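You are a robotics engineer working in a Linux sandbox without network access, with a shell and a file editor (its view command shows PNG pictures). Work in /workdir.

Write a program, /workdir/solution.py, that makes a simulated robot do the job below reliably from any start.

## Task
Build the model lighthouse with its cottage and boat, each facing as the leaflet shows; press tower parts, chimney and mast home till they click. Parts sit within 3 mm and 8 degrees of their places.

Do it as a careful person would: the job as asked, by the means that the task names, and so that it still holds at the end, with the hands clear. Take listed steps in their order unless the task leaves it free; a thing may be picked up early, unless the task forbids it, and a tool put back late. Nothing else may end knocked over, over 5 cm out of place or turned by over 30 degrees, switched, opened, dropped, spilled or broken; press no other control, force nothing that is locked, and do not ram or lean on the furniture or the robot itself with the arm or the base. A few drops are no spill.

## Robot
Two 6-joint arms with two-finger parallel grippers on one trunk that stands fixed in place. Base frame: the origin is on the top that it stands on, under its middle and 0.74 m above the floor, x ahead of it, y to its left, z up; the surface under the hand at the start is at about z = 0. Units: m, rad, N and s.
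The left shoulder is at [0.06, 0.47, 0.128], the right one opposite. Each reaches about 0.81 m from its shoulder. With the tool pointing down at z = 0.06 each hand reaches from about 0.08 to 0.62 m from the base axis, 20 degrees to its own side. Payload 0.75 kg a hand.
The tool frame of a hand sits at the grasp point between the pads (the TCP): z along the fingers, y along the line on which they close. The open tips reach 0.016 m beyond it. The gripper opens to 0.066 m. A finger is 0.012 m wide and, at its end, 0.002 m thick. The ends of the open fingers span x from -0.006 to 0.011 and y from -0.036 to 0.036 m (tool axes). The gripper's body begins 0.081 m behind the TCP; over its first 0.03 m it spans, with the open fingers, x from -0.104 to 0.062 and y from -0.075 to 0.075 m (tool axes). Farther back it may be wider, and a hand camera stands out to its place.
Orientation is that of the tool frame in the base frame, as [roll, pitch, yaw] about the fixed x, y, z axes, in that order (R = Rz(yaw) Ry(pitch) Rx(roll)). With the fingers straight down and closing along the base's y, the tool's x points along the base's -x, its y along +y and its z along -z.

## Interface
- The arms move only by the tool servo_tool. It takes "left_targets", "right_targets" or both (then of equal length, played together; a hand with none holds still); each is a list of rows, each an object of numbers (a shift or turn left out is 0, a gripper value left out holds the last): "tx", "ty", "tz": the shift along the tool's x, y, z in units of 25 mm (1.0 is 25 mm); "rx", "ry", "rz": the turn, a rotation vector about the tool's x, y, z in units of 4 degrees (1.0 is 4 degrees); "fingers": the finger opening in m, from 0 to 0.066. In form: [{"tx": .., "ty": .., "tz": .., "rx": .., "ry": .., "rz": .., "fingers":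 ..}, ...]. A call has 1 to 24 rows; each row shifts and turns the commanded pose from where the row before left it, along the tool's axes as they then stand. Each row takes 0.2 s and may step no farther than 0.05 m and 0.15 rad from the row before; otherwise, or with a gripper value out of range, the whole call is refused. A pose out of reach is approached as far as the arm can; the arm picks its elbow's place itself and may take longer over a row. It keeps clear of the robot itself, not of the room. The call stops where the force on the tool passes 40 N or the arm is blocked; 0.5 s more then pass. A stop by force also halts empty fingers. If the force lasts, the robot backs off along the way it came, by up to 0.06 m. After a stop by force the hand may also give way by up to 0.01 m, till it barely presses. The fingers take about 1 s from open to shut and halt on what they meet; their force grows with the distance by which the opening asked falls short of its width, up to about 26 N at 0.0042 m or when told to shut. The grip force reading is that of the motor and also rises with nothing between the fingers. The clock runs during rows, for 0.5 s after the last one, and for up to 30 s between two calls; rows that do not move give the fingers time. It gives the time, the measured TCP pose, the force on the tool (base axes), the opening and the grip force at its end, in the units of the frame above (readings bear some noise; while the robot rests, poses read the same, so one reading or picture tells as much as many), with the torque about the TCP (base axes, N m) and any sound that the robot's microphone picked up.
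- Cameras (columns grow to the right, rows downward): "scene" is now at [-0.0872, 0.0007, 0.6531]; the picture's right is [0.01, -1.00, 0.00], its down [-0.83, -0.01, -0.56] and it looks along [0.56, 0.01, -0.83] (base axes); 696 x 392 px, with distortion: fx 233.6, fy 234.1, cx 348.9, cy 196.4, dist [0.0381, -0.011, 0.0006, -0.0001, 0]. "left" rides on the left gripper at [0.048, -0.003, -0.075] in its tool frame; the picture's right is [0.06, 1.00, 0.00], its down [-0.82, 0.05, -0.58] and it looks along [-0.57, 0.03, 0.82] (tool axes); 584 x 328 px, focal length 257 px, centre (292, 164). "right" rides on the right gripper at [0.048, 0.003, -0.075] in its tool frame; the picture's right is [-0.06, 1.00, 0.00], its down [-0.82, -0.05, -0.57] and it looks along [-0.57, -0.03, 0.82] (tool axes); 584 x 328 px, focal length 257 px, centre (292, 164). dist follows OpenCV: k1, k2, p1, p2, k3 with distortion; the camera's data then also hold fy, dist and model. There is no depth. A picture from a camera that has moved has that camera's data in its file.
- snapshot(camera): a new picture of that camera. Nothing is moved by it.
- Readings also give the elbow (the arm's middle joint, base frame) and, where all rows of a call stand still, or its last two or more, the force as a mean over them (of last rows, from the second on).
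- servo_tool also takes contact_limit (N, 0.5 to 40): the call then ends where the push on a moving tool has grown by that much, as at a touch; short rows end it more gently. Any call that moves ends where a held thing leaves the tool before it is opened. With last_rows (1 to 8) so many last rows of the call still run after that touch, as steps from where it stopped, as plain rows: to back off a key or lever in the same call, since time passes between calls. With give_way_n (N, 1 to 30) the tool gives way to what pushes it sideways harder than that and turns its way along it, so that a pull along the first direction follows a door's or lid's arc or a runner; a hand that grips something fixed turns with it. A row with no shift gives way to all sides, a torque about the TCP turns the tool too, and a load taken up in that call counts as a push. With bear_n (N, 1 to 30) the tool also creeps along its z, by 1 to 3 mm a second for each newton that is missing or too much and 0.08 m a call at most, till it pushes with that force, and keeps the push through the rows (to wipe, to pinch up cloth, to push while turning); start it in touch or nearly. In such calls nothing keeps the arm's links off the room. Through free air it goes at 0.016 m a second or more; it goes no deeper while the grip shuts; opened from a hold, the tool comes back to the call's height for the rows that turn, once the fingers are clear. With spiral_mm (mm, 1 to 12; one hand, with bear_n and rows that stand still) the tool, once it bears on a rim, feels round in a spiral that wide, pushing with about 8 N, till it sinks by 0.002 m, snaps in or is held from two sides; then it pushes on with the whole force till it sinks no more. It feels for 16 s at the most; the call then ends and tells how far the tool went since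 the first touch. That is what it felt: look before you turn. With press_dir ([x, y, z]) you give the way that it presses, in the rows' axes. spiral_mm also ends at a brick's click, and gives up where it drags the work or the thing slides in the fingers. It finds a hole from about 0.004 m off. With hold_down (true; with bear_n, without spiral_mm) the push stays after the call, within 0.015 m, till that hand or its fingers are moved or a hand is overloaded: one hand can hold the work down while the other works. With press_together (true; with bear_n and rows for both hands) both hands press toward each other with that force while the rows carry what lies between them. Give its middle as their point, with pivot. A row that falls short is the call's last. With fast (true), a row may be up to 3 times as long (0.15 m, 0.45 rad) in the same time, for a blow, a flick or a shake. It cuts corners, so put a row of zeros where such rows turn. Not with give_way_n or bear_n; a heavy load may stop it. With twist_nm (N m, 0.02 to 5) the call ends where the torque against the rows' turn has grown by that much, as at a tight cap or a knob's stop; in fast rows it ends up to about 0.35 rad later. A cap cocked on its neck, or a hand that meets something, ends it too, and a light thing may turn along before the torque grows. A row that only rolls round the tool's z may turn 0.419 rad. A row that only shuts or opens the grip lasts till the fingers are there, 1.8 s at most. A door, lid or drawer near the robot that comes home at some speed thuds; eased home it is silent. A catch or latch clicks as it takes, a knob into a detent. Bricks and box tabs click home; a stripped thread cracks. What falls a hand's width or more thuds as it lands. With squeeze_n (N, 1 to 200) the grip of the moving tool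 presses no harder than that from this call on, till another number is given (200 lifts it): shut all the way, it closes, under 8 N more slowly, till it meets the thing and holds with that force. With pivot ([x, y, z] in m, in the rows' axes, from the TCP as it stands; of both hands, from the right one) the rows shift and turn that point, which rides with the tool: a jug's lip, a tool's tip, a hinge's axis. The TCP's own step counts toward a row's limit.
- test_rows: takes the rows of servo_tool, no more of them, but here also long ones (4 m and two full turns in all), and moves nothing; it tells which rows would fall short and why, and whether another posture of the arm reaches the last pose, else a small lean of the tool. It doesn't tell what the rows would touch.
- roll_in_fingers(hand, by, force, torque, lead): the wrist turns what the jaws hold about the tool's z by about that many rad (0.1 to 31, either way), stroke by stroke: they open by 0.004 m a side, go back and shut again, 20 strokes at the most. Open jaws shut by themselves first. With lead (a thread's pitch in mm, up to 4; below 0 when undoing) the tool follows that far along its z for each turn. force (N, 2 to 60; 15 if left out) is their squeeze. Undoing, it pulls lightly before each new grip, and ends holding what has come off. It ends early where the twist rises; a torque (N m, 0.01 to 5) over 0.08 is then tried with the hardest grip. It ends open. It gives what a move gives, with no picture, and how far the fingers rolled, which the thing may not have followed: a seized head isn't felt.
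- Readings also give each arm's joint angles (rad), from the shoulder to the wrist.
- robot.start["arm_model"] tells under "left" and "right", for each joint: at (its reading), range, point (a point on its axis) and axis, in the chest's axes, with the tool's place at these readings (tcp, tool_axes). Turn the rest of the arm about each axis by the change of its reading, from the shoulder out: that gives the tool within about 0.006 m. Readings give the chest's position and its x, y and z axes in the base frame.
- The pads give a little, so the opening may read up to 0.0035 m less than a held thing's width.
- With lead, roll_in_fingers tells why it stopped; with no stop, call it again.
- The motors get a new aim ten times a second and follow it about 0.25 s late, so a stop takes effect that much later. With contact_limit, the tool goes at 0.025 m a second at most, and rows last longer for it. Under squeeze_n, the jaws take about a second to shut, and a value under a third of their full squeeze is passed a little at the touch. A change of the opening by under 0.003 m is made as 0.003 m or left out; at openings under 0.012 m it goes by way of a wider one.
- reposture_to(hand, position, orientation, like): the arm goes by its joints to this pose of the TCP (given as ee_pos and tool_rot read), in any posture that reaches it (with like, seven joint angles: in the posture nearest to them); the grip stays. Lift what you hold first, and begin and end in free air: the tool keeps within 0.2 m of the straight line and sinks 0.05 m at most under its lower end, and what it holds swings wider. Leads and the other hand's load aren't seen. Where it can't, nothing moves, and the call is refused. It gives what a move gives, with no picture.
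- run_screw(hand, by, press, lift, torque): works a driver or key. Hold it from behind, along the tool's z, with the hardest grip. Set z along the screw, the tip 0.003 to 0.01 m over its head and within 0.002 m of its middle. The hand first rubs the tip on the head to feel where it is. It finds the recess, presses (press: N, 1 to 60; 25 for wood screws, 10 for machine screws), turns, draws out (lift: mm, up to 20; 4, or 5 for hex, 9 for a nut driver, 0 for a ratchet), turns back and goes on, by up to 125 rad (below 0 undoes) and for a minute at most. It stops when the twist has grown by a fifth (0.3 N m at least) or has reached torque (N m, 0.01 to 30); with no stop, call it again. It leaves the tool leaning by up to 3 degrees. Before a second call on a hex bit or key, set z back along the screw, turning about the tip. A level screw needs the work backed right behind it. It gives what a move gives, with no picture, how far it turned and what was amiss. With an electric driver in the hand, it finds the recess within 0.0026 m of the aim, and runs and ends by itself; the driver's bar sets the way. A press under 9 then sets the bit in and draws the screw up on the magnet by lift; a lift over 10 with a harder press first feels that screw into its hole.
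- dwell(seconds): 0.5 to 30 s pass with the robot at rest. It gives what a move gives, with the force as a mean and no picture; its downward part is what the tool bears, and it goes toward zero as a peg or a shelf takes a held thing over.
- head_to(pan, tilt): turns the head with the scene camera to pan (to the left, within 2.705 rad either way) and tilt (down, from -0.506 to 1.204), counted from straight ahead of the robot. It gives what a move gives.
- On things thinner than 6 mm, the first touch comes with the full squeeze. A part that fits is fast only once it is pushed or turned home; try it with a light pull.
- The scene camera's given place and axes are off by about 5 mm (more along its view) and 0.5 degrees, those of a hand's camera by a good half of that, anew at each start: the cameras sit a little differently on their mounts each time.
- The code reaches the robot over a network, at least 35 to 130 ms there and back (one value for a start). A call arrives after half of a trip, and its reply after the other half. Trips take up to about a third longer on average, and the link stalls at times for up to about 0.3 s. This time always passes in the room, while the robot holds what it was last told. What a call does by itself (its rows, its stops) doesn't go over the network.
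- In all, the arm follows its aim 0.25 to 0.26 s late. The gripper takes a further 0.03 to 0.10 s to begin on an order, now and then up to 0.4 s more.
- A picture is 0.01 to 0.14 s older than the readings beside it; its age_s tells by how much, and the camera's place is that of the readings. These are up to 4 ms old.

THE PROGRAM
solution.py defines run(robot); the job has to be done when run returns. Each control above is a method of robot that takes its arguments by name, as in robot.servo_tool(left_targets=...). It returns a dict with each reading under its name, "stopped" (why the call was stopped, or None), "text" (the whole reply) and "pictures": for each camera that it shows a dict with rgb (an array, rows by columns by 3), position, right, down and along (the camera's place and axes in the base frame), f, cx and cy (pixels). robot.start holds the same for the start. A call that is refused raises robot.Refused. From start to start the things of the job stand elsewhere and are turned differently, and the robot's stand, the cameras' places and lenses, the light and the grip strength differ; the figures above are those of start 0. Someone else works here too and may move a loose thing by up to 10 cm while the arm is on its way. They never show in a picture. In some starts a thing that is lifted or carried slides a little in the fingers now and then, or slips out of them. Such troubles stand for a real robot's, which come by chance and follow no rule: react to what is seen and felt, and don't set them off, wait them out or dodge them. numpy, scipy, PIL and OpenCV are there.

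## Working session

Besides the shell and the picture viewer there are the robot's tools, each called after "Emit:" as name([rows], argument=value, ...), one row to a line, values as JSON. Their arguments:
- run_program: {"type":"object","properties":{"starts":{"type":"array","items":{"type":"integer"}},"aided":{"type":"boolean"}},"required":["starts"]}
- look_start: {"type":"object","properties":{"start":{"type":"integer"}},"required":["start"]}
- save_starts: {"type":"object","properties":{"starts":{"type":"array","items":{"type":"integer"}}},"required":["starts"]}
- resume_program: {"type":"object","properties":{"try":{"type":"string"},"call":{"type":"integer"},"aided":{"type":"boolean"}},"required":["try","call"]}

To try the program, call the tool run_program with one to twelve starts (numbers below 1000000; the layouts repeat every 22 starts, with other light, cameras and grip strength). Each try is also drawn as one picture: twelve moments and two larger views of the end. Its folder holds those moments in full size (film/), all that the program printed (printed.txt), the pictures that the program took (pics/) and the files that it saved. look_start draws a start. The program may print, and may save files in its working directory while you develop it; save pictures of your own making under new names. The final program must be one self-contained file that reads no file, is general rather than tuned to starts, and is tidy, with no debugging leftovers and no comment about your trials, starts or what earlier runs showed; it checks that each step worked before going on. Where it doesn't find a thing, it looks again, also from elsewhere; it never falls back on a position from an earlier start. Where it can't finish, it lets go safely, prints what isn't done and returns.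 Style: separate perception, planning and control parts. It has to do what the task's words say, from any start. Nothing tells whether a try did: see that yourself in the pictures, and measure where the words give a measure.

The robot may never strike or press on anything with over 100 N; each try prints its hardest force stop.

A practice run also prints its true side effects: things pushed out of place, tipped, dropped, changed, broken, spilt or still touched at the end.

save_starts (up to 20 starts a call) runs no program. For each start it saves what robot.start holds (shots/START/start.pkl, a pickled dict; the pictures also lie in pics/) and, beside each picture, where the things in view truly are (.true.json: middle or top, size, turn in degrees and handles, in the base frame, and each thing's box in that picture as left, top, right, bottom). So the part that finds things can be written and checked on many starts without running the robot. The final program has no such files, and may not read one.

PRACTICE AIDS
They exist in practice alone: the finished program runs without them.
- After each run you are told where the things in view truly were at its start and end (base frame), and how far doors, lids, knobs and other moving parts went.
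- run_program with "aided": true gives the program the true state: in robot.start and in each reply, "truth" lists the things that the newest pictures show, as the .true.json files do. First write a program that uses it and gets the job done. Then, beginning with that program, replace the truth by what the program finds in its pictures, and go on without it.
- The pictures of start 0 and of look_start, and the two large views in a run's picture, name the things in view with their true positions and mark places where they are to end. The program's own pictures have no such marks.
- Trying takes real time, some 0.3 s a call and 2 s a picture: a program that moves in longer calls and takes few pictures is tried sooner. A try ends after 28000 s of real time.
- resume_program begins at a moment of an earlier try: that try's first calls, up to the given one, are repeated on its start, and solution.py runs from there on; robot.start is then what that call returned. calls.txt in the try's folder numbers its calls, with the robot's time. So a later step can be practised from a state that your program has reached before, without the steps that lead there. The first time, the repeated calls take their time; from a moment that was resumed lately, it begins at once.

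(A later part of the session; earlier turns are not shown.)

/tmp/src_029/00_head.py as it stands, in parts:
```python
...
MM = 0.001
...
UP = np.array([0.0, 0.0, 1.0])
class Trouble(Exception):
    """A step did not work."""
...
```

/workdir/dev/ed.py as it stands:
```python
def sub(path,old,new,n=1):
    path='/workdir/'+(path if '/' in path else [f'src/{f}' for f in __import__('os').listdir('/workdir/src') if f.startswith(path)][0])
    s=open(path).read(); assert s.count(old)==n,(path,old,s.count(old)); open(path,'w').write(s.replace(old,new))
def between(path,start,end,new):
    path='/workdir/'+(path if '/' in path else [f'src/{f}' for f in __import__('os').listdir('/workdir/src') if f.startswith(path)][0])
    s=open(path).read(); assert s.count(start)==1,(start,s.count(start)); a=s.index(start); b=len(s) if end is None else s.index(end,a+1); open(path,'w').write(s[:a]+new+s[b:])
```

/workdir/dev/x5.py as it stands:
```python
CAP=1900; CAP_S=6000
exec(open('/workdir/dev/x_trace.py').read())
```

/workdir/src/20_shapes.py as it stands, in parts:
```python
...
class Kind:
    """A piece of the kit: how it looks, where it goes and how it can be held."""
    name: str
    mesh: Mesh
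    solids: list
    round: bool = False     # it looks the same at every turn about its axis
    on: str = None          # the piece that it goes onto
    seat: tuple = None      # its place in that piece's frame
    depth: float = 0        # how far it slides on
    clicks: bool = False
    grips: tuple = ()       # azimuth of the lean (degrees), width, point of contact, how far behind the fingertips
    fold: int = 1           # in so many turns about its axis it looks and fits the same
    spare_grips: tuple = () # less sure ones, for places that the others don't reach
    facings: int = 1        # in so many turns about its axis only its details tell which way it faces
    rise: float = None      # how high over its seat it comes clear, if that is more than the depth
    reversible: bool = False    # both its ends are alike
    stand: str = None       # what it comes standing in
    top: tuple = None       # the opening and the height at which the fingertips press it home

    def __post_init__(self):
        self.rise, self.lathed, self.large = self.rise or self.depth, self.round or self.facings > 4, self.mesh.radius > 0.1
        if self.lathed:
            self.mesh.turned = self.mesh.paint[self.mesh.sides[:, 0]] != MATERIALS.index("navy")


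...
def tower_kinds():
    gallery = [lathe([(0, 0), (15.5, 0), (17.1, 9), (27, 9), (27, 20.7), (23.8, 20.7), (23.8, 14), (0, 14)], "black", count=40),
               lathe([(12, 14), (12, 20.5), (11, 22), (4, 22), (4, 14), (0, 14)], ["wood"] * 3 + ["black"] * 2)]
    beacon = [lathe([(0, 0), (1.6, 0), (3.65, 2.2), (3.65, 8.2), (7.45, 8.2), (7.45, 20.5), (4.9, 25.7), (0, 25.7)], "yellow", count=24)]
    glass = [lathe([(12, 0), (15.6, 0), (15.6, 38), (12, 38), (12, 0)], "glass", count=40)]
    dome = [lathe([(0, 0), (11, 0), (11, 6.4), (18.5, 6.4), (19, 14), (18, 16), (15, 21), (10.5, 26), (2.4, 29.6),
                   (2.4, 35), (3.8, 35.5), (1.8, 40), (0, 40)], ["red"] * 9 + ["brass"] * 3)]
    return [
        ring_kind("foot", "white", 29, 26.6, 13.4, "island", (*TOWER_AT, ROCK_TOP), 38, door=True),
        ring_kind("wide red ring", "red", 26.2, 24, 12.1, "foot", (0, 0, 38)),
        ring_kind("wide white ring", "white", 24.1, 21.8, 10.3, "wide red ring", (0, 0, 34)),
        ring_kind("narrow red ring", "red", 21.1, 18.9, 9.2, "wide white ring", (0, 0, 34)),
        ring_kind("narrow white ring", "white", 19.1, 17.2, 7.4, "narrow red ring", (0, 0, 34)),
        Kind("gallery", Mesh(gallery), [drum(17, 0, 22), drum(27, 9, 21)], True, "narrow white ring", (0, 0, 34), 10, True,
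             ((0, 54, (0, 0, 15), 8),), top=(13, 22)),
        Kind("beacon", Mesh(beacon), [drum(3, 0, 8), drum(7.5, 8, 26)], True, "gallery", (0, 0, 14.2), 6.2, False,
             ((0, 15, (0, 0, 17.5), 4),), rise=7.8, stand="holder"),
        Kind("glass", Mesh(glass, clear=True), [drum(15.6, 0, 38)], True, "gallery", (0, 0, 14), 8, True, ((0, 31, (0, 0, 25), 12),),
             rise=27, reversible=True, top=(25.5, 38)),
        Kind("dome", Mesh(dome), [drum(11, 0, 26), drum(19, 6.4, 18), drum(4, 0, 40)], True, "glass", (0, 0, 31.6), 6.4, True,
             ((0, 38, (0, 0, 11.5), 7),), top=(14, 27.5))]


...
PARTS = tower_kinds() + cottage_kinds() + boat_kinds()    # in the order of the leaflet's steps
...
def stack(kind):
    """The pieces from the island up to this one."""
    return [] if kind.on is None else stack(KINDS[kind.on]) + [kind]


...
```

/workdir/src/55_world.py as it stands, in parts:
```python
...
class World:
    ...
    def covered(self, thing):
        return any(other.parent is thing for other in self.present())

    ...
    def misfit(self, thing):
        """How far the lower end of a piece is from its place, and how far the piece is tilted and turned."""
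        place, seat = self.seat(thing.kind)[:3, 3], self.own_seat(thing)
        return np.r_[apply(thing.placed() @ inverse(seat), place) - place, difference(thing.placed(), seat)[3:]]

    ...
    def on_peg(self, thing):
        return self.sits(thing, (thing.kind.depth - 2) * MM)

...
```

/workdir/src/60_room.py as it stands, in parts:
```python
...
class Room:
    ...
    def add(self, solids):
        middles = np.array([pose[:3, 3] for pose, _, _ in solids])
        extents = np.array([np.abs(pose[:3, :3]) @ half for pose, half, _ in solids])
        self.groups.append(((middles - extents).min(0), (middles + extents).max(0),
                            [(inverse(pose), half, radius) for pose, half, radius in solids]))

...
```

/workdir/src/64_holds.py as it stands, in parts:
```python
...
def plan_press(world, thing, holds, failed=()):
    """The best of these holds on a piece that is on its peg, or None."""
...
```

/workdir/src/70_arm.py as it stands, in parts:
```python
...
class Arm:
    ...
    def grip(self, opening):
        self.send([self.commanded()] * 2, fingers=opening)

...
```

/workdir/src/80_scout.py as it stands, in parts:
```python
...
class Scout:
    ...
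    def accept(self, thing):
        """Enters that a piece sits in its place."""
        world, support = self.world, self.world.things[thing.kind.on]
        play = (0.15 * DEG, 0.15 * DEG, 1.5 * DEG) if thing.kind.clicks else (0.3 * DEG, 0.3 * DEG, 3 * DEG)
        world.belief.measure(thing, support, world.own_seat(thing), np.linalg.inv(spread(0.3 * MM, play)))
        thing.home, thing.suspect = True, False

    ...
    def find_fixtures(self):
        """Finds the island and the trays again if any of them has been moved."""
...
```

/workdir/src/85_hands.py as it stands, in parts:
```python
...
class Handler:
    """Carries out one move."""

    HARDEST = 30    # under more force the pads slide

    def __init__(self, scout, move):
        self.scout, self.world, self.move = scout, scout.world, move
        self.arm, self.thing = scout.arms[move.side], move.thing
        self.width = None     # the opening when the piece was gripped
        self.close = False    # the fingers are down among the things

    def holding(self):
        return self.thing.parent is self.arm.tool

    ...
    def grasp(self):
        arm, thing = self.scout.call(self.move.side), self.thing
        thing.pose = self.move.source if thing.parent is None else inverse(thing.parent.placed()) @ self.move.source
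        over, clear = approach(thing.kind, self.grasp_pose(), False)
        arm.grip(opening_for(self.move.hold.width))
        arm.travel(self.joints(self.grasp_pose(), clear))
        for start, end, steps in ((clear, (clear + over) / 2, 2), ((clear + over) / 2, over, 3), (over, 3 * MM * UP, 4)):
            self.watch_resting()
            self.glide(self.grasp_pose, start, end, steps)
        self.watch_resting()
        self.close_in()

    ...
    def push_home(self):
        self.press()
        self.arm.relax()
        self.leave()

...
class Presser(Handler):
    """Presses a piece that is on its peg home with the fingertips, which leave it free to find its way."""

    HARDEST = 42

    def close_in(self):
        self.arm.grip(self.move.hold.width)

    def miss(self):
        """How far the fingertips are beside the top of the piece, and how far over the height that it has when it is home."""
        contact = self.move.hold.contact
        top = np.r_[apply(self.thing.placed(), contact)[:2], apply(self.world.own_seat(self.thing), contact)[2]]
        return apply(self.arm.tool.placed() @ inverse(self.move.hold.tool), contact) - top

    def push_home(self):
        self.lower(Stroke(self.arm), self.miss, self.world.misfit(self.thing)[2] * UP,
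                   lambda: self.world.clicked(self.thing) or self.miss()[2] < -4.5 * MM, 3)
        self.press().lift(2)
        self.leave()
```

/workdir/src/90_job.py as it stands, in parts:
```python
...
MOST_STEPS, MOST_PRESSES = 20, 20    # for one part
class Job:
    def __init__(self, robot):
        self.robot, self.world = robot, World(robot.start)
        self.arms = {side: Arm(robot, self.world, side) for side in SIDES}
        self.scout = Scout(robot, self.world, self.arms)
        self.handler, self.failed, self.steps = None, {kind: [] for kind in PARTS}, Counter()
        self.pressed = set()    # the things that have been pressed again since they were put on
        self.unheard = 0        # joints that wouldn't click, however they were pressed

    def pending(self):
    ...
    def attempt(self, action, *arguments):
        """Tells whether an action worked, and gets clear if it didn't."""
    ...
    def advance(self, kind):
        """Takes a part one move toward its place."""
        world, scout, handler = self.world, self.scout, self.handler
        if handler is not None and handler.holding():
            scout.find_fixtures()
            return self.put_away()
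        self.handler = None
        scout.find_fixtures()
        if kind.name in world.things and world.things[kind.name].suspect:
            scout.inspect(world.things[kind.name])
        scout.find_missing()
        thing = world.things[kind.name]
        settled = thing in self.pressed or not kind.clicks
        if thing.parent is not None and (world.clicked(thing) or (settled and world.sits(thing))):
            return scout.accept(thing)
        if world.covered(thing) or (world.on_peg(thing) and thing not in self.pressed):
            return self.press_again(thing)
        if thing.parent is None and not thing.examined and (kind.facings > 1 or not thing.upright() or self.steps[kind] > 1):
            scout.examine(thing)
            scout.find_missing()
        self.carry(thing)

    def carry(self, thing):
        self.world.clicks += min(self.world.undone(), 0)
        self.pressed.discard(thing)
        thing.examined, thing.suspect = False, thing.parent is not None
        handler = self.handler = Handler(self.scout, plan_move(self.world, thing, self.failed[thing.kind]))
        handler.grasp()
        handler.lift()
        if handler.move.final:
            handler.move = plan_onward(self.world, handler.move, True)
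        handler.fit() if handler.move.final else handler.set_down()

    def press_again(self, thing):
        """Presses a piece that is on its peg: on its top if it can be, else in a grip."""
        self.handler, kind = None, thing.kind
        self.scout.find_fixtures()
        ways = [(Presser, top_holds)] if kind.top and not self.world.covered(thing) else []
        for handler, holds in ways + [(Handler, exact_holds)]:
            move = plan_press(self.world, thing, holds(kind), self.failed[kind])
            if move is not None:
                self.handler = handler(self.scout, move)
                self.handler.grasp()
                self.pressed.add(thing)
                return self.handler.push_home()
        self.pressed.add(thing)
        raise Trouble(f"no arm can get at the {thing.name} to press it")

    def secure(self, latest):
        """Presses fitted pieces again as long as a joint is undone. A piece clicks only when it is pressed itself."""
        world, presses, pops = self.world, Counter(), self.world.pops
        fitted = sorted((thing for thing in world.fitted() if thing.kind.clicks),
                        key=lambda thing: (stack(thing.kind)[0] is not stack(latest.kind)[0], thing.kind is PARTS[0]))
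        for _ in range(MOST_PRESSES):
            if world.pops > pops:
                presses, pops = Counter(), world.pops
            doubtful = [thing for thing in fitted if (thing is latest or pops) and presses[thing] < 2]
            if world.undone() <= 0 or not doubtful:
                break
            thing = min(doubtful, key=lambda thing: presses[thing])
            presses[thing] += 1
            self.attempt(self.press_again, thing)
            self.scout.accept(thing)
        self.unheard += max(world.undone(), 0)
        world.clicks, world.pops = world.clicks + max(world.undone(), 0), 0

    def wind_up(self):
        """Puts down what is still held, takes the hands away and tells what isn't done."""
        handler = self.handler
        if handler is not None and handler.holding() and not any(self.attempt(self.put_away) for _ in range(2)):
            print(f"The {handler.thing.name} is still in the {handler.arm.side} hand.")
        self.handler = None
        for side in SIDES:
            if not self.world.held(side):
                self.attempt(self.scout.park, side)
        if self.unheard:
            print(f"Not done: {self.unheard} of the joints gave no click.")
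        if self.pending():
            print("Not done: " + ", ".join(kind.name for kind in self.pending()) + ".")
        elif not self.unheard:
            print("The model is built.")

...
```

```bash
cd /workdir && PYTHONPATH=dev python3 - <<'E'
from ed import *
sub('20',"""    top: tuple = None       # the opening and the height at which the fingertips press it home
""","""    top: tuple = None       # the opening and the height at which the fingertips press it home
    slippery: bool = False  # they slip off its top easily
""")
sub('20',"rise=27, reversible=True, top=(25.5, 38)),","rise=27, reversible=True, top=(26.5, 38), slippery=True),")
sub('20',"top=(14, 27.5))]","top=(14, 27.5), slippery=True)]")
sub('85',"""    HARDEST = 30    # under more force the pads slide
""","""    HARDEST = 30      # under more force the pads slide
    HOVER = 3 * MM    # from this height the fingers take their last look
""")
sub('85',"(over, 3 * MM * UP, 4)):","(over, self.HOVER * UP, 4)):")
sub('85',"""    HARDEST = 42
""","""    HARDEST, HOVER = 42, 10 * MM
""")
sub('85',"self.miss, self.world.misfit(self.thing)[2] * UP,","self.miss, (self.world.misfit(self.thing)[2] + 2.5 * MM) * UP,")
sub('90',"""        self.pressed = set()    # the things that have been pressed again since they were put on
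        self.unheard = 0        # joints that wouldn't click, however they were pressed
""","""        self.presses = Counter()    # how often each thing has been pressed again since it was put on
        self.weak = set()           # the things whose joints have been undone and shut again
        self.unheard = 0            # joints that wouldn't click, however they were pressed
""")
sub('90',"settled = thing in self.pressed or not kind.clicks","settled = self.presses[thing] or not kind.clicks")
sub('90',"(world.on_peg(thing) and thing not in self.pressed)","(world.on_peg(thing) and not self.presses[thing])")
sub('90',"self.pressed.discard(thing)","self.presses[thing] = 0")
between('90',"    def press_again(","    def wind_up(",'''    def press_again(self, thing):
        """Presses a piece that is on its peg, by turns on its top and in a grip."""
        self.handler, kind, ways = None, thing.kind, [(Handler, exact_holds)]
        self.scout.find_fixtures()
        if kind.top and not self.world.covered(thing):
            ways.insert((self.presses[thing] + kind.slippery) % 2, (Presser, top_holds))
        for handler, holds in ways:
            move = plan_press(self.world, thing, holds(kind), self.failed[kind])
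            if move is not None:
                self.handler = handler(self.scout, move)
                self.handler.grasp()
                self.presses[thing] += 1
                return self.handler.push_home()
        self.presses[thing] += 1
        raise Trouble(f"no arm can get at the {thing.name} to press it")

    def secure(self, latest):
        """Presses fitted pieces again as long as a joint is undone. A piece clicks only when it is pressed itself."""
        world, turns, pops = self.world, Counter(), self.world.pops
        fitted = sorted((thing for thing in world.fitted() if thing.kind.clicks),
                        key=lambda thing: (stack(thing.kind)[0] is not stack(latest.kind)[0], thing.kind is PARTS[0]))
        for _ in range(MOST_PRESSES):
            if world.pops > pops:
                turns, pops = Counter(), world.pops
            doubtful, undone = [thing for thing in fitted if (thing is latest or pops) and turns[thing] < 2], world.undone()
            if undone <= 0 or not doubtful:
                break
            thing = min(doubtful, key=lambda thing: (turns[thing], thing not in self.weak))
            turns[thing] += 1
            self.attempt(self.press_again, thing)
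            self.scout.accept(thing)
            if world.undone() < undone and thing is not latest:
                self.weak.add(thing)
        self.unheard += max(world.undone(), 0)
        world.clicks, world.pops = world.clicks + max(world.undone(), 0), 0

''')
E
echo "CAP=2200; CAP_S=12000
exec(open('/workdir/dev/x_trace.py').read())" > dev/x5.py
python3 build.py dev/x5.py && python3 dev/lint.py; sed -n 55,125p src/90_job.py
```

```text
unused heading
unused wrap
lines 2741 longest 146
            raise GiveUp(f"the {kind.name} can't be got into its place")
        self.attempt(self.advance, kind)

    def advance(self, kind):
        """Takes a part one move toward its place."""
        world, scout, handler = self.world, self.scout, self.handler
        if handler is not None and handler.holding():
            scout.find_fixtures()
            return self.put_away()
        self.handler = None
        scout.find_fixtures()
        if kind.name in world.things and world.things[kind.name].suspect:
            scout.inspect(world.things[kind.name])
        scout.find_missing()
        thing = world.things[kind.name]
        settled = self.presses[thing] or not kind.clicks
        if thing.parent is not None and (world.clicked(thing) or (settled and world.sits(thing))):
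            return scout.accept(thing)
        if world.covered(thing) or (world.on_peg(thing) and not self.presses[thing]):
            return self.press_again(thing)
        if thing.parent is None and not thing.examined and (kind.facings > 1 or not thing.upright() or self.steps[kind] > 1):
            scout.examine(thing)
            scout.find_missing()
        self.carry(thing)

    def carry(self, thing):
        self.world.clicks += min(self.world.undone(), 0)
        self.presses[thing] = 0
        thing.examined, thing.suspect = False, thing.parent is not None
        handler = self.handler = Handler(self.scout, plan_move(self.world, thing, self.failed[thing.kind]))
        handler.grasp()
        handler.lift()
        if handler.move.final:
            handler.move = plan_onward(self.world, handler.move, True)
        handler.fit() if handler.move.final else handler.set_down()

    def press_again(self, thing):
        """Presses a piece that is on its peg, by turns on its top and in a grip."""
        self.handler, kind, ways = None, thing.kind, [(Handler, exact_holds)]
        self.scout.find_fixtures()
        if kind.top and not self.world.covered(thing):
            ways.insert((self.presses[thing] + kind.slippery) % 2, (Presser, top_holds))
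        for handler, holds in ways:
            move = plan_press(self.world, thing, holds(kind), self.failed[kind])
            if move is not None:
                self.handler = handler(self.scout, move)
                self.handler.grasp()
                self.presses[thing] += 1
                return self.handler.push_home()
        self.presses[thing] += 1
        raise Trouble(f"no arm can get at the {thing.name} to press it")

    def secure(self, latest):
        """Presses fitted pieces again as long as a joint is undone. A piece clicks only when it is pressed itself."""
        world, turns, pops = self.world, Counter(), self.world.pops
        fitted = sorted((thing for thing in world.fitted() if thing.kind.clicks),
                        key=lambda thing: (stack(thing.kind)[0] is not stack(latest.kind)[0], thing.kind is PARTS[0]))
        for _ in range(MOST_PRESSES):
            if world.pops > pops:
                turns, pops = Counter(), world.pops
            doubtful, undone = [thing for thing in fitted if (thing is latest or pops) and turns[thing] < 2], world.undone()
            if undone <= 0 or not doubtful:
                break
            thing = min(doubtful, key=lambda thing: (turns[thing], thing not in self.weak))
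            turns[thing] += 1
            self.attempt(self.press_again, thing)
            self.scout.accept(thing)
            if world.undone() < undone and thing is not latest:
                self.weak.add(thing)
        self.unheard += max(world.undone(), 0)
        world.clicks, world.pops = world.clicks + max(world.undone(), 0), 0
```

Emit:
run_program(starts=[0,4,6,7,8,9,10,11], aided=true)

```text
start 0: the program ran to its end; ended at 1935 s after 1499 calls; force stops 0; side effects: none; picture: runs/032_start0/film.png
truly, at the start (base frame, m): model island middle [0.52, -0.01, 0.02], turned 90.0 degrees; model beacon middle [0.637, -0.3, 0.02], turned 91.0 degrees; model cottage middle [0.396, 0.059, 0.018], turned -36.0 degrees; cottage roof middle [0.422, 0.295, 0.023], turned -12.0 degrees; model fishing boat middle [0.528, 0.366, 0.018], turned -128.0 degrees; wheelhouse middle [0.603, 0.241, 0.014], turned -98.0 degrees; tower foot middle [0.441, -0.23, 0.028], turned 76.0 degrees; wide red tower ring middle [0.538, -0.384, 0.026], turned 91.0 degrees; wide white tower ring middle [0.631, -0.223, 0.026], turned 91.0 degrees; narrow red tower ring middle [0.532, -0.299, 0.026], turned 91.0 degrees; narrow white tower ring middle [0.638, -0.378, 0.026], turned 91.0 degrees; tower gallery middle [0.438, -0.385, 0.015], turned 91.0 degrees; lantern glass middle [0.437, -0.305, 0.023], turned 91.0 degrees; lantern dome middle [0.536, -0.219, 0.024], turned 91.0 degrees; model chimney middle [0.684, 0.086, 0.007], turned -141.0 degrees; model mast middle [0.627, 0.204, 0.036], turned 89.0 degrees
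truly, at the end (base frame, m): model island middle [0.52, -0.011, 0.02], turned 90.0 degrees; model cottage middle [0.487, 0.015, 0.047], turned 90.0 degrees; cottage roof middle [0.487, 0.015, 0.077], turned 89.0 degrees; model fishing boat middle [0.564, 0.054, 0.03], turned 90.0 degrees; wheelhouse middle [0.563, 0.035, 0.044], turned -90.0 degrees; tower foot middle [0.502, -0.077, 0.054], turned 89.0 degrees; wide red tower ring middle [0.502, -0.077, 0.09], turned 131.0 degrees; wide white tower ring middle [0.502, -0.077, 0.124], turned 111.0 degrees; narrow red tower ring middle [0.502, -0.077, 0.158], turned 90.0 degrees; narrow white tower ring middle [0.502, -0.077, 0.192], turned 109.0 degrees; tower gallery middle [0.502, -0.077, 0.215], turned 69.0 degrees; lantern glass middle [0.502, -0.077, 0.238], turned 35.0 degrees; lantern dome middle [0.502, -0.077, 0.27], turned 71.0 degrees; model chimney middle [0.487, 0.032, 0.095], turned 126.0 degrees; model mast middle [0.564, 0.067, 0.066], turned 78.0 degrees; blue t-shirt middle [0.301, -0.555, 0.039], its own corners (two of the hem, then the upper outer ends) [[0.297, -0.478, 0.007], [0.328, -0.561, 0.002], [0.201, -0.575, 0.001], [0.373, -0.499, 0.003]], the middle of its top edge [0.226, -0.616, 0.007], 15% lying open
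Trying again: the boat isn't where it was
The model is built.
calls 1499 real 2976

start 4: the program ran to its end; ended at 2803 s after 1747 calls; force stops 0; side effects: none; picture: runs/032_start4/film.png
truly, at the start (base frame, m): model island middle [0.446, -0.046, 0.02], turned -93.0 degrees; model beacon middle [0.642, -0.357, 0.02], turned 88.0 degrees; model cottage middle [0.459, 0.157, 0.022], turned 10.0 degrees; cottage roof middle [0.667, 0.23, 0.023], turned -68.0 degrees; model fishing boat middle [0.57, 0.306, 0.018], turned 130.0 degrees; wheelhouse middle [0.465, 0.257, 0.014], turned -128.0 degrees; tower foot middle [0.45, -0.278, 0.028], turned 73.0 degrees; wide red tower ring middle [0.539, -0.436, 0.026], turned 88.0 degrees; wide white tower ring middle [0.64, -0.28, 0.026], turned 88.0 degrees; narrow red tower ring middle [0.537, -0.351, 0.026], turned 88.0 degrees; narrow white tower ring middle [0.639, -0.435, 0.026], turned 88.0 degrees; tower gallery middle [0.439, -0.433, 0.015], turned 88.0 degrees; lantern glass middle [0.442, -0.353, 0.023], turned 88.0 degrees; lantern dome middle [0.545, -0.271, 0.024], turned 88.0 degrees; model chimney middle [0.708, 0.067, 0.007], turned -155.0 degrees; model mast middle [0.64, 0.16, 0.036], turned 90.0 degrees
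truly, at the end (base frame, m): model island middle [0.446, -0.046, 0.02], turned -93.0 degrees; model cottage middle [0.478, -0.073, 0.047], turned -92.0 degrees; cottage roof middle [0.478, -0.074, 0.077], turned -92.0 degrees; model fishing boat middle [0.576, 0.306, 0.018], turned 131.0 degrees; wheelhouse middle [0.471, 0.256, 0.014], turned -127.0 degrees; tower foot middle [0.467, 0.02, 0.054], turned -91.0 degrees; wide red tower ring middle [0.467, 0.02, 0.09], turned 97.0 degrees; wide white tower ring middle [0.467, 0.02, 0.124], turned 103.0 degrees; narrow red tower ring middle [0.467, 0.02, 0.158], turned 84.0 degrees; narrow white tower ring middle [0.467, 0.02, 0.193], turned 135.0 degrees; tower gallery middle [0.467, 0.02, 0.216], turned 17.0 degrees; lantern glass middle [0.467, 0.02, 0.238], turned 22.0 degrees; lantern dome middle [0.467, 0.02, 0.27], turned 13.0 degrees; model chimney middle [0.708, 0.067, 0.007], turned -155.0 degrees; model mast middle [0.647, 0.16, 0.036], turned 91.0 degrees; blue t-shirt middle [0.301, -0.605, 0.039], its own corners (two of the hem, then the upper outer ends) [[0.297, -0.528, 0.007], [0.328, -0.611, 0.002], [0.201, -0.625, 0.001], [0.373, -0.549, 0.003]], the middle of its top edge [0.226, -0.666, 0.007], 15% lying open
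Trying again: the fingers no longer hold the beacon properly
Trying again: the dome isn't where it was
Trying again: the mast isn't where it was
Trying again: no arm can bring the chimney to its place
Trying again: no arm can bring the chimney to its place
Trying again: no arm can bring the chimney to its place
Trying again: no arm can bring the chimney to its place
Trying again: no arm can bring the chimney to its place
Trying again: no arm can bring the chimney to its place
Trying again: no arm can bring the chimney to its place
Trying again: no arm can bring the chimney to its place
Trying again: no arm can bring the chimney to its place
Trying again: no arm can bring the chimney to its place
Trying again: no arm can bring the chimney to its place
Trying again: no arm can bring the chimney to its place
Trying again: no arm can bring the chimney to its place
Trying again: no arm can bring the chimney to its place
Trying again: no arm can bring the chimney to its place
Trying again: no arm can bring the chimney to its place
Trying again: no arm can bring the chimney to its place
Trying again: no arm can bring the chimney to its place
Trying again: no arm can bring the chimney to its place
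Trying again: no arm can bring the chimney to its place
Giving up: the chimney can't be got into its place.
Not done: chimney, boat, wheelhouse, mast.
calls 1747 real 3774

start 6: the program ran to its end; ended at 1889 s after 550 calls; force stops 0; side effects: none; picture: runs/032_start6/film.png
truly, at the start (base frame, m): model island middle [0.52, 0.04, 0.02], turned 90.0 degrees; model beacon middle [0.64, -0.251, 0.02], turned 85.0 degrees; model cottage middle [0.395, 0.312, 0.022], turned -83.0 degrees; cottage roof middle [0.49, 0.423, 0.023], turned -161.0 degrees; model fishing boat middle [0.562, 0.413, 0.018], turned -105.0 degrees; wheelhouse middle [0.566, 0.301, 0.014], turned -60.0 degrees; tower foot middle [0.452, -0.163, 0.028], turned 70.0 degrees; wide red tower ring middle [0.533, -0.325, 0.026], turned 85.0 degrees; wide white tower ring middle [0.641, -0.174, 0.026], turned 85.0 degrees; narrow red tower ring middle [0.535, -0.24, 0.026], turned 85.0 degrees; narrow white tower ring middle [0.633, -0.329, 0.026], turned 85.0 degrees; tower gallery middle [0.434, -0.317, 0.015], turned 85.0 degrees; lantern glass middle [0.44, -0.237, 0.023], turned 85.0 degrees; lantern dome middle [0.547, -0.161, 0.024], turned 85.0 degrees; model chimney middle [0.415, 0.095, 0.007], turned 141.0 degrees; model mast middle [0.625, 0.254, 0.036], turned 88.0 degrees
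truly, at the end (base frame, m): model island middle [0.52, 0.04, 0.02], turned 90.0 degrees; model beacon middle [0.64, -0.251, 0.02], turned 85.0 degrees; model cottage middle [0.395, 0.312, 0.022], turned -83.0 degrees; cottage roof middle [0.49, 0.423, 0.023], turned -161.0 degrees; model fishing boat middle [0.562, 0.413, 0.018], turned -105.0 degrees; wheelhouse middle [0.566, 0.301, 0.014], turned -60.0 degrees; tower foot middle [0.452, -0.163, 0.028], turned 70.0 degrees; wide red tower ring middle [0.533, -0.325, 0.026], turned 85.0 degrees; wide white tower ring middle [0.641, -0.174, 0.026], turned 85.0 degrees; narrow red tower ring middle [0.535, -0.24, 0.026], turned 85.0 degrees; narrow white tower ring middle [0.633, -0.329, 0.026], turned 85.0 degrees; tower gallery middle [0.434, -0.317, 0.015], turned 85.0 degrees; lantern glass middle [0.44, -0.237, 0.023], turned 85.0 degrees; lantern dome middle [0.547, -0.161, 0.024], turned 85.0 degrees; model chimney middle [0.415, 0.095, 0.007], turned 141.0 degrees; model mast middle [0.625, 0.254, 0.036], turned 88.0 degrees
Trying again: no arm can bring the foot to its place
Trying again: no arm can bring the foot to its place
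Trying again: no arm can bring the foot to its place
Trying again: no arm can bring the foot to its place
Trying again: no arm can bring the foot to its place
Trying again: no arm can bring the foot to its place
Trying again: no arm can bring the foot to its place
Trying again: no arm can bring the foot to its place
Trying again: no arm can bring the foot to its place
Trying again: no arm can bring the foot to its place
Trying again: no arm can bring the foot to its place
Trying again: no arm can bring the foot to its place
Trying again: no arm can bring the foot to its place
Trying again: no arm can bring the foot to its place
Trying again: no arm can bring the foot to its place
Trying again: no arm can bring the foot to its place
Trying again: no arm can bring the foot to its place
Trying again: no arm can bring the foot to its place
Trying again: no arm can bring the foot to its place
Trying again: no arm can bring the foot to its place
Giving up: the foot can't be got into its place.
Not done: foot, wide red ring, wide white ring, narrow red ring, narrow white ring, gallery, beacon, glass, dome, cottage, roof, chimney, boat, wheelhouse, mast.
calls 550 real 2759

start 7: the program ran to its end; ended at 1767 s after 1383 calls; force stops 0; side effects: none; picture: runs/032_start7/film.png
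truly, at the start (base frame, m): model island middle [0.489, -0.001, 0.02], turned 96.0 degrees; model beacon middle [0.65, -0.295, 0.02], turned 86.0 degrees; model cottage middle [0.554, 0.199, 0.022], turned -164.0 degrees; cottage roof middle [0.598, 0.268, 0.023], turned -14.0 degrees; model fishing boat middle [0.57, 0.374, 0.018], turned 175.0 degrees; wheelhouse middle [0.474, 0.283, 0.014], turned 7.0 degrees; tower foot middle [0.46, -0.211, 0.028], turned 71.0 degrees; wide red tower ring middle [0.545, -0.372, 0.026], turned 86.0 degrees; wide white tower ring middle [0.65, -0.218, 0.026], turned 86.0 degrees; narrow red tower ring middle [0.545, -0.287, 0.026], turned 86.0 degrees; narrow white tower ring middle [0.645, -0.373, 0.026], turned 86.0 degrees; tower gallery middle [0.445, -0.366, 0.015], turned 86.0 degrees; lantern glass middle [0.45, -0.286, 0.023], turned 86.0 degrees; lantern dome middle [0.555, -0.207, 0.024], turned 86.0 degrees; model chimney middle [0.405, 0.167, 0.01], turned 106.0 degrees; model mast middle [0.619, 0.217, 0.036], turned 90.0 degrees
truly, at the end (base frame, m): model island middle [0.489, -0.001, 0.02], turned 96.0 degrees; model cottage middle [0.452, 0.021, 0.047], turned 96.0 degrees; cottage roof middle [0.451, 0.022, 0.077], turned 96.0 degrees; model fishing boat middle [0.524, 0.067, 0.03], turned 96.0 degrees; wheelhouse middle [0.526, 0.049, 0.044], turned 6.0 degrees; tower foot middle [0.478, -0.069, 0.054], turned 96.0 degrees; wide red tower ring middle [0.478, -0.069, 0.09], turned 174.0 degrees; wide white tower ring middle [0.478, -0.069, 0.124], turned 128.0 degrees; narrow red tower ring middle [0.478, -0.069, 0.158], turned 70.0 degrees; narrow white tower ring middle [0.478, -0.069, 0.193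], turned 162.0 degrees; tower gallery middle [0.478, -0.069, 0.216], turned 163.0 degrees; lantern glass middle [0.478, -0.069, 0.238], turned 61.0 degrees; lantern dome middle [0.478, -0.069, 0.27], turned 62.0 degrees; model chimney middle [0.449, 0.038, 0.095], turned -179.0 degrees; model mast middle [0.523, 0.08, 0.066], turned 86.0 degrees; blue t-shirt middle [0.301, -0.555, 0.039], its own corners (two of the hem, then the upper outer ends) [[0.297, -0.478, 0.007], [0.328, -0.561, 0.002], [0.201, -0.575, 0.001], [0.373, -0.499, 0.003]], the middle of its top edge [0.226, -0.616, 0.007], 15% lying open
Trying again: no arm can bring the foot to its place
Trying again: the fingers don't get down to the narrow red ring
The model is built.
calls 1383 real 2680

start 8: the program ran to its end; ended at 2548 s after 1687 calls; force stops 0; side effects: none; picture: runs/032_start8/film.png
truly, at the start (base frame, m): model island middle [0.504, -0.027, 0.02], turned 179.0 degrees; model beacon middle [0.622, -0.345, 0.02], turned 87.0 degrees; model cottage middle [0.414, 0.214, 0.022], turned 68.0 degrees; cottage roof middle [0.424, 0.323, 0.023], turned -8.0 degrees; model fishing boat middle [0.547, 0.299, 0.018], turned -15.0 degrees; wheelhouse middle [0.477, 0.215, 0.014], turned 137.0 degrees; tower foot middle [0.43, -0.263, 0.028], turned 72.0 degrees; wide red tower ring middle [0.518, -0.423, 0.026], turned 87.0 degrees; wide white tower ring middle [0.62, -0.267, 0.026], turned 87.0 degrees; narrow red tower ring middle [0.517, -0.338, 0.026], turned 87.0 degrees; narrow white tower ring middle [0.618, -0.422, 0.026], turned 87.0 degrees; tower gallery middle [0.418, -0.418, 0.015], turned 87.0 degrees; lantern glass middle [0.422, -0.338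, 0.023], turned 87.0 degrees; lantern dome middle [0.526, -0.258, 0.024], turned 87.0 degrees; model chimney middle [0.539, 0.074, 0.007], turned 28.0 degrees; model mast middle [0.64, 0.16, 0.036], turned 90.0 degrees
truly, at the end (base frame, m): model island middle [0.504, -0.027, 0.02], turned 179.0 degrees; model cottage middle [0.478, -0.061, 0.047], turned 178.0 degrees; cottage roof middle [0.477, -0.061, 0.077], turned 178.0 degrees; model fishing boat middle [0.441, 0.018, 0.03], turned 179.0 degrees; wheelhouse middle [0.46, 0.017, 0.044], turned 89.0 degrees; tower foot middle [0.57, -0.047, 0.054], turned -180.0 degrees; wide red tower ring middle [0.57, -0.047, 0.09], turned 78.0 degrees; wide white tower ring middle [0.57, -0.047, 0.124], turned 78.0 degrees; narrow red tower ring middle [0.57, -0.047, 0.158], turned 29.0 degrees; narrow white tower ring middle [0.57, -0.047, 0.192], turned 46.0 degrees; tower gallery middle [0.57, -0.047, 0.216], turned -22.0 degrees; lantern glass middle [0.57, -0.047, 0.238], turned 158.0 degrees; lantern dome middle [0.57, -0.047, 0.27], turned -165.0 degrees; model chimney middle [0.46, -0.061, 0.096], turned 74.0 degrees; model mast middle [0.428, 0.018, 0.066], turned 69.0 degrees; blue t-shirt middle [0.301, -0.605, 0.039], its own corners (two of the hem, then the upper outer ends) [[0.297, -0.528, 0.007], [0.328, -0.611, 0.002], [0.201, -0.625, 0.001], [0.373, -0.549, 0.003]], the middle of its top edge [0.226, -0.666, 0.007], 15% lying open
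Trying again: the glass isn't where it was
Trying again: the glass isn't where it was
Trying again: the glass isn't where it was
Trying again: the glass isn't where it was
Trying again: the glass isn't where it was
Trying again: the glass isn't where it was
Trying again: the glass isn't where it was
Trying again: the glass isn't where it was
Trying again: the glass isn't where it was
Trying again: the glass isn't where it was
Not done: 1 of the joints gave no click.
calls 1687 real 3538

start 9: the program ran to its end; ended at 2476 s after 1597 calls; force stops 0; side effects: none; picture: runs/032_start9/film.png
truly, at the start (base frame, m): model island middle [0.516, -0.018, 0.02], turned 14.0 degrees; model beacon middle [0.631, -0.293, 0.02], turned 95.0 degrees; model cottage middle [0.449, 0.21, 0.022], turned 99.0 degrees; cottage roof middle [0.432, 0.348, 0.023], turned -93.0 degrees; model fishing boat middle [0.531, 0.311, 0.018], turned 0.0 degrees; wheelhouse middle [0.632, 0.236, 0.014], turned 97.0 degrees; tower foot middle [0.431, -0.237, 0.028], turned 80.0 degrees; wide red tower ring middle [0.539, -0.384, 0.026], turned 95.0 degrees; wide white tower ring middle [0.62, -0.217, 0.026], turned 95.0 degrees; narrow red tower ring middle [0.527, -0.3, 0.026], turned 95.0 degrees; narrow white tower ring middle [0.638, -0.371, 0.026], turned 95.0 degrees; tower gallery middle [0.439, -0.392, 0.015], turned 95.0 degrees; lantern glass middle [0.432, -0.312, 0.023], turned 95.0 degrees; lantern dome middle [0.525, -0.219, 0.024], turned 95.0 degrees; model chimney middle [0.601, 0.11, 0.007], turned -58.0 degrees; model mast middle [0.644, 0.206, 0.036], turned 89.0 degrees
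truly, at the end (base frame, m): model island middle [0.516, -0.018, 0.02], turned 14.0 degrees; model cottage middle [0.532, 0.022, 0.047], turned 14.0 degrees; cottage roof middle [0.532, 0.022, 0.077], turned 14.0 degrees; model fishing boat middle [0.588, -0.044, 0.03], turned 14.0 degrees; wheelhouse middle [0.389, 0.086, 0.01], turned -1.0 degrees; tower foot middle [0.447, -0.016, 0.054], turned 15.0 degrees; wide red tower ring middle [0.447, -0.016, 0.09], turned 155.0 degrees; wide white tower ring middle [0.447, -0.016, 0.124], turned 119.0 degrees; narrow red tower ring middle [0.447, -0.016, 0.158], turned 147.0 degrees; narrow white tower ring middle [0.447, -0.016, 0.192], turned 149.0 degrees; tower gallery middle [0.447, -0.016, 0.215], turned -171.0 degrees; lantern glass middle [0.447, -0.016, 0.238], turned -148.0 degrees; lantern dome middle [0.447, -0.016, 0.27], turned 160.0 degrees; model chimney middle [0.548, 0.026, 0.095], turned 87.0 degrees; model mast middle [0.644, 0.206, 0.036], turned 89.0 degrees; blue t-shirt middle [0.301, -0.555, 0.039], its own corners (two of the hem, then the upper outer ends) [[0.297, -0.478, 0.007], [0.328, -0.561, 0.002], [0.201, -0.575, 0.001], [0.373, -0.499, 0.003]], the middle of its top edge [0.226, -0.616, 0.007], 15% lying open
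Trying again: the foot doesn't go onto its peg
Trying again: the wide red ring isn't where it was
Trying again: no arm can bring the wheelhouse to its place
Trying again: no arm can bring the wheelhouse to its place
Trying again: no arm can bring the wheelhouse to its place
Trying again: no arm can bring the wheelhouse to its place
Trying again: no arm can bring the wheelhouse to its place
Trying again: no arm can bring the wheelhouse to its place
Trying again: no arm can bring the wheelhouse to its place
Trying again: no arm can bring the wheelhouse to its place
Trying again: no arm can bring the wheelhouse to its place
Trying again: no arm can bring the wheelhouse to its place
Trying again: no arm can bring the wheelhouse to its place
Trying again: no arm can bring the wheelhouse to its place
Trying again: no arm can bring the wheelhouse to its place
Trying again: no arm can bring the wheelhouse to its place
Trying again: no arm can bring the wheelhouse to its place
Trying again: no arm can bring the wheelhouse to its place
Trying again: no arm can bring the wheelhouse to its place
Trying again: no arm can bring the wheelhouse to its place
Trying again: no arm can bring the wheelhouse to its place
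Giving up: the wheelhouse can't be got into its place.
Not done: wheelhouse, mast.
calls 1597 real 3666

start 10: the program ran to its end; ended at 1881 s after 1419 calls; force stops 0; side effects: none; picture: runs/032_start10/film.png
truly, at the start (base frame, m): model island middle [0.518, -0.026, 0.02], turned 92.0 degrees; model beacon middle [0.658, -0.306, 0.02], turned 88.0 degrees; model cottage middle [0.402, 0.019, 0.018], turned -99.0 degrees; cottage roof middle [0.569, 0.359, 0.023], turned -63.0 degrees; model fishing boat middle [0.612, 0.284, 0.018], turned 5.0 degrees; wheelhouse middle [0.544, 0.261, 0.014], turned 135.0 degrees; tower foot middle [0.466, -0.227, 0.028], turned 73.0 degrees; wide red tower ring middle [0.555, -0.386, 0.026], turned 88.0 degrees; wide white tower ring middle [0.656, -0.229, 0.026], turned 88.0 degrees; narrow red tower ring middle [0.553, -0.3, 0.026], turned 88.0 degrees; narrow white tower ring middle [0.655, -0.384, 0.026], turned 88.0 degrees; tower gallery middle [0.455, -0.382, 0.015], turned 88.0 degrees; lantern glass middle [0.458, -0.302, 0.023], turned 88.0 degrees; lantern dome middle [0.561, -0.221, 0.024], turned 88.0 degrees; model chimney middle [0.666, 0.058, 0.007], turned 156.0 degrees; model mast middle [0.616, 0.214, 0.036], turned 84.0 degrees
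truly, at the end (base frame, m): model island middle [0.518, -0.026, 0.02], turned 92.0 degrees; model cottage middle [0.483, -0.001, 0.047], turned 92.0 degrees; cottage roof middle [0.483, -0.001, 0.077], turned 92.0 degrees; model fishing boat middle [0.558, 0.04, 0.03], turned 93.0 degrees; wheelhouse middle [0.559, 0.021, 0.044], turned 3.0 degrees; tower foot middle [0.502, -0.092, 0.054], turned 93.0 degrees; wide red tower ring middle [0.502, -0.092, 0.09], turned 119.0 degrees; wide white tower ring middle [0.502, -0.092, 0.124], turned 112.0 degrees; narrow red tower ring middle [0.502, -0.092, 0.158], turned 127.0 degrees; narrow white tower ring middle [0.502, -0.092, 0.193], turned 120.0 degrees; tower gallery middle [0.502, -0.092, 0.216], turned 7.0 degrees; lantern glass middle [0.502, -0.092, 0.238], turned 148.0 degrees; lantern dome middle [0.502, -0.092, 0.27], turned 139.0 degrees; model chimney middle [0.482, 0.016, 0.095], turned 109.0 degrees; model mast middle [0.557, 0.053, 0.066], turned 76.0 degrees; blue t-shirt middle [0.301, -0.555, 0.039], its own corners (two of the hem, then the upper outer ends) [[0.297, -0.478, 0.007], [0.328, -0.561, 0.002], [0.201, -0.575, 0.001], [0.373, -0.499, 0.003]], the middle of its top edge [0.226, -0.616, 0.007], 15% lying open
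Trying again: stopped in row 9 (right hand): the held thing left the tool; the commanded pose is now the measured one
The model is built.
calls 1419 real 2819

start 11: the program ran to its end; ended at 1663 s after 1314 calls; force stops 1, the hardest at 40 N; side effects: none; picture: runs/032_start11/film.png
truly, at the start (base frame, m): model island middle [0.52, -0.017, 0.02], turned 87.0 degrees; model beacon middle [0.616, -0.304, 0.02], turned 86.0 degrees; model cottage middle [0.45, 0.183, 0.022], turned -86.0 degrees; cottage roof middle [0.461, 0.304, 0.023], turned -107.0 degrees; model fishing boat middle [0.651, 0.381, 0.018], turned 143.0 degrees; wheelhouse middle [0.666, 0.254, 0.014], turned -46.0 degrees; tower foot middle [0.426, -0.22, 0.028], turned 71.0 degrees; wide red tower ring middle [0.511, -0.381, 0.026], turned 86.0 degrees; wide white tower ring middle [0.616, -0.227, 0.026], turned 86.0 degrees; narrow red tower ring middle [0.511, -0.296, 0.026], turned 86.0 degrees; narrow white tower ring middle [0.611, -0.382, 0.026], turned 86.0 degrees; tower gallery middle [0.411, -0.374, 0.015], turned 86.0 degrees; lantern glass middle [0.416, -0.295, 0.023], turned 86.0 degrees; lantern dome middle [0.521, -0.216, 0.024], turned 86.0 degrees; model chimney middle [0.408, 0.109, 0.007], turned 80.0 degrees; model mast middle [0.64, 0.21, 0.036], turned 90.0 degrees
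truly, at the end (base frame, m): model island middle [0.519, -0.017, 0.02], turned 87.0 degrees; model cottage middle [0.486, 0.011, 0.047], turned 87.0 degrees; cottage roof middle [0.487, 0.011, 0.077], turned 87.0 degrees; model fishing boat middle [0.565, 0.044, 0.03], turned 88.0 degrees; wheelhouse middle [0.564, 0.026, 0.044], turned -92.0 degrees; tower foot middle [0.499, -0.082, 0.054], turned 89.0 degrees; wide red tower ring middle [0.499, -0.082, 0.09], turned 146.0 degrees; wide white tower ring middle [0.499, -0.082, 0.124], turned 120.0 degrees; narrow red tower ring middle [0.499, -0.082, 0.158], turned 148.0 degrees; narrow white tower ring middle [0.499, -0.082, 0.192], turned 123.0 degrees; tower gallery middle [0.499, -0.082, 0.215], turned 163.0 degrees; lantern glass middle [0.499, -0.082, 0.238], turned 63.0 degrees; lantern dome middle [0.499, -0.082, 0.27], turned 142.0 degrees; model chimney middle [0.488, 0.028, 0.095], turned 160.0 degrees; model mast middle [0.565, 0.057, 0.066], turned 64.0 degrees; blue t-shirt middle [0.301, -0.555, 0.039], its own corners (two of the hem, then the upper outer ends) [[0.297, -0.478, 0.007], [0.328, -0.561, 0.002], [0.201, -0.575, 0.001], [0.373, -0.499, 0.003]], the middle of its top edge [0.226, -0.616, 0.007], 15% lying open
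The model is built.
calls 1314 real 2564
```

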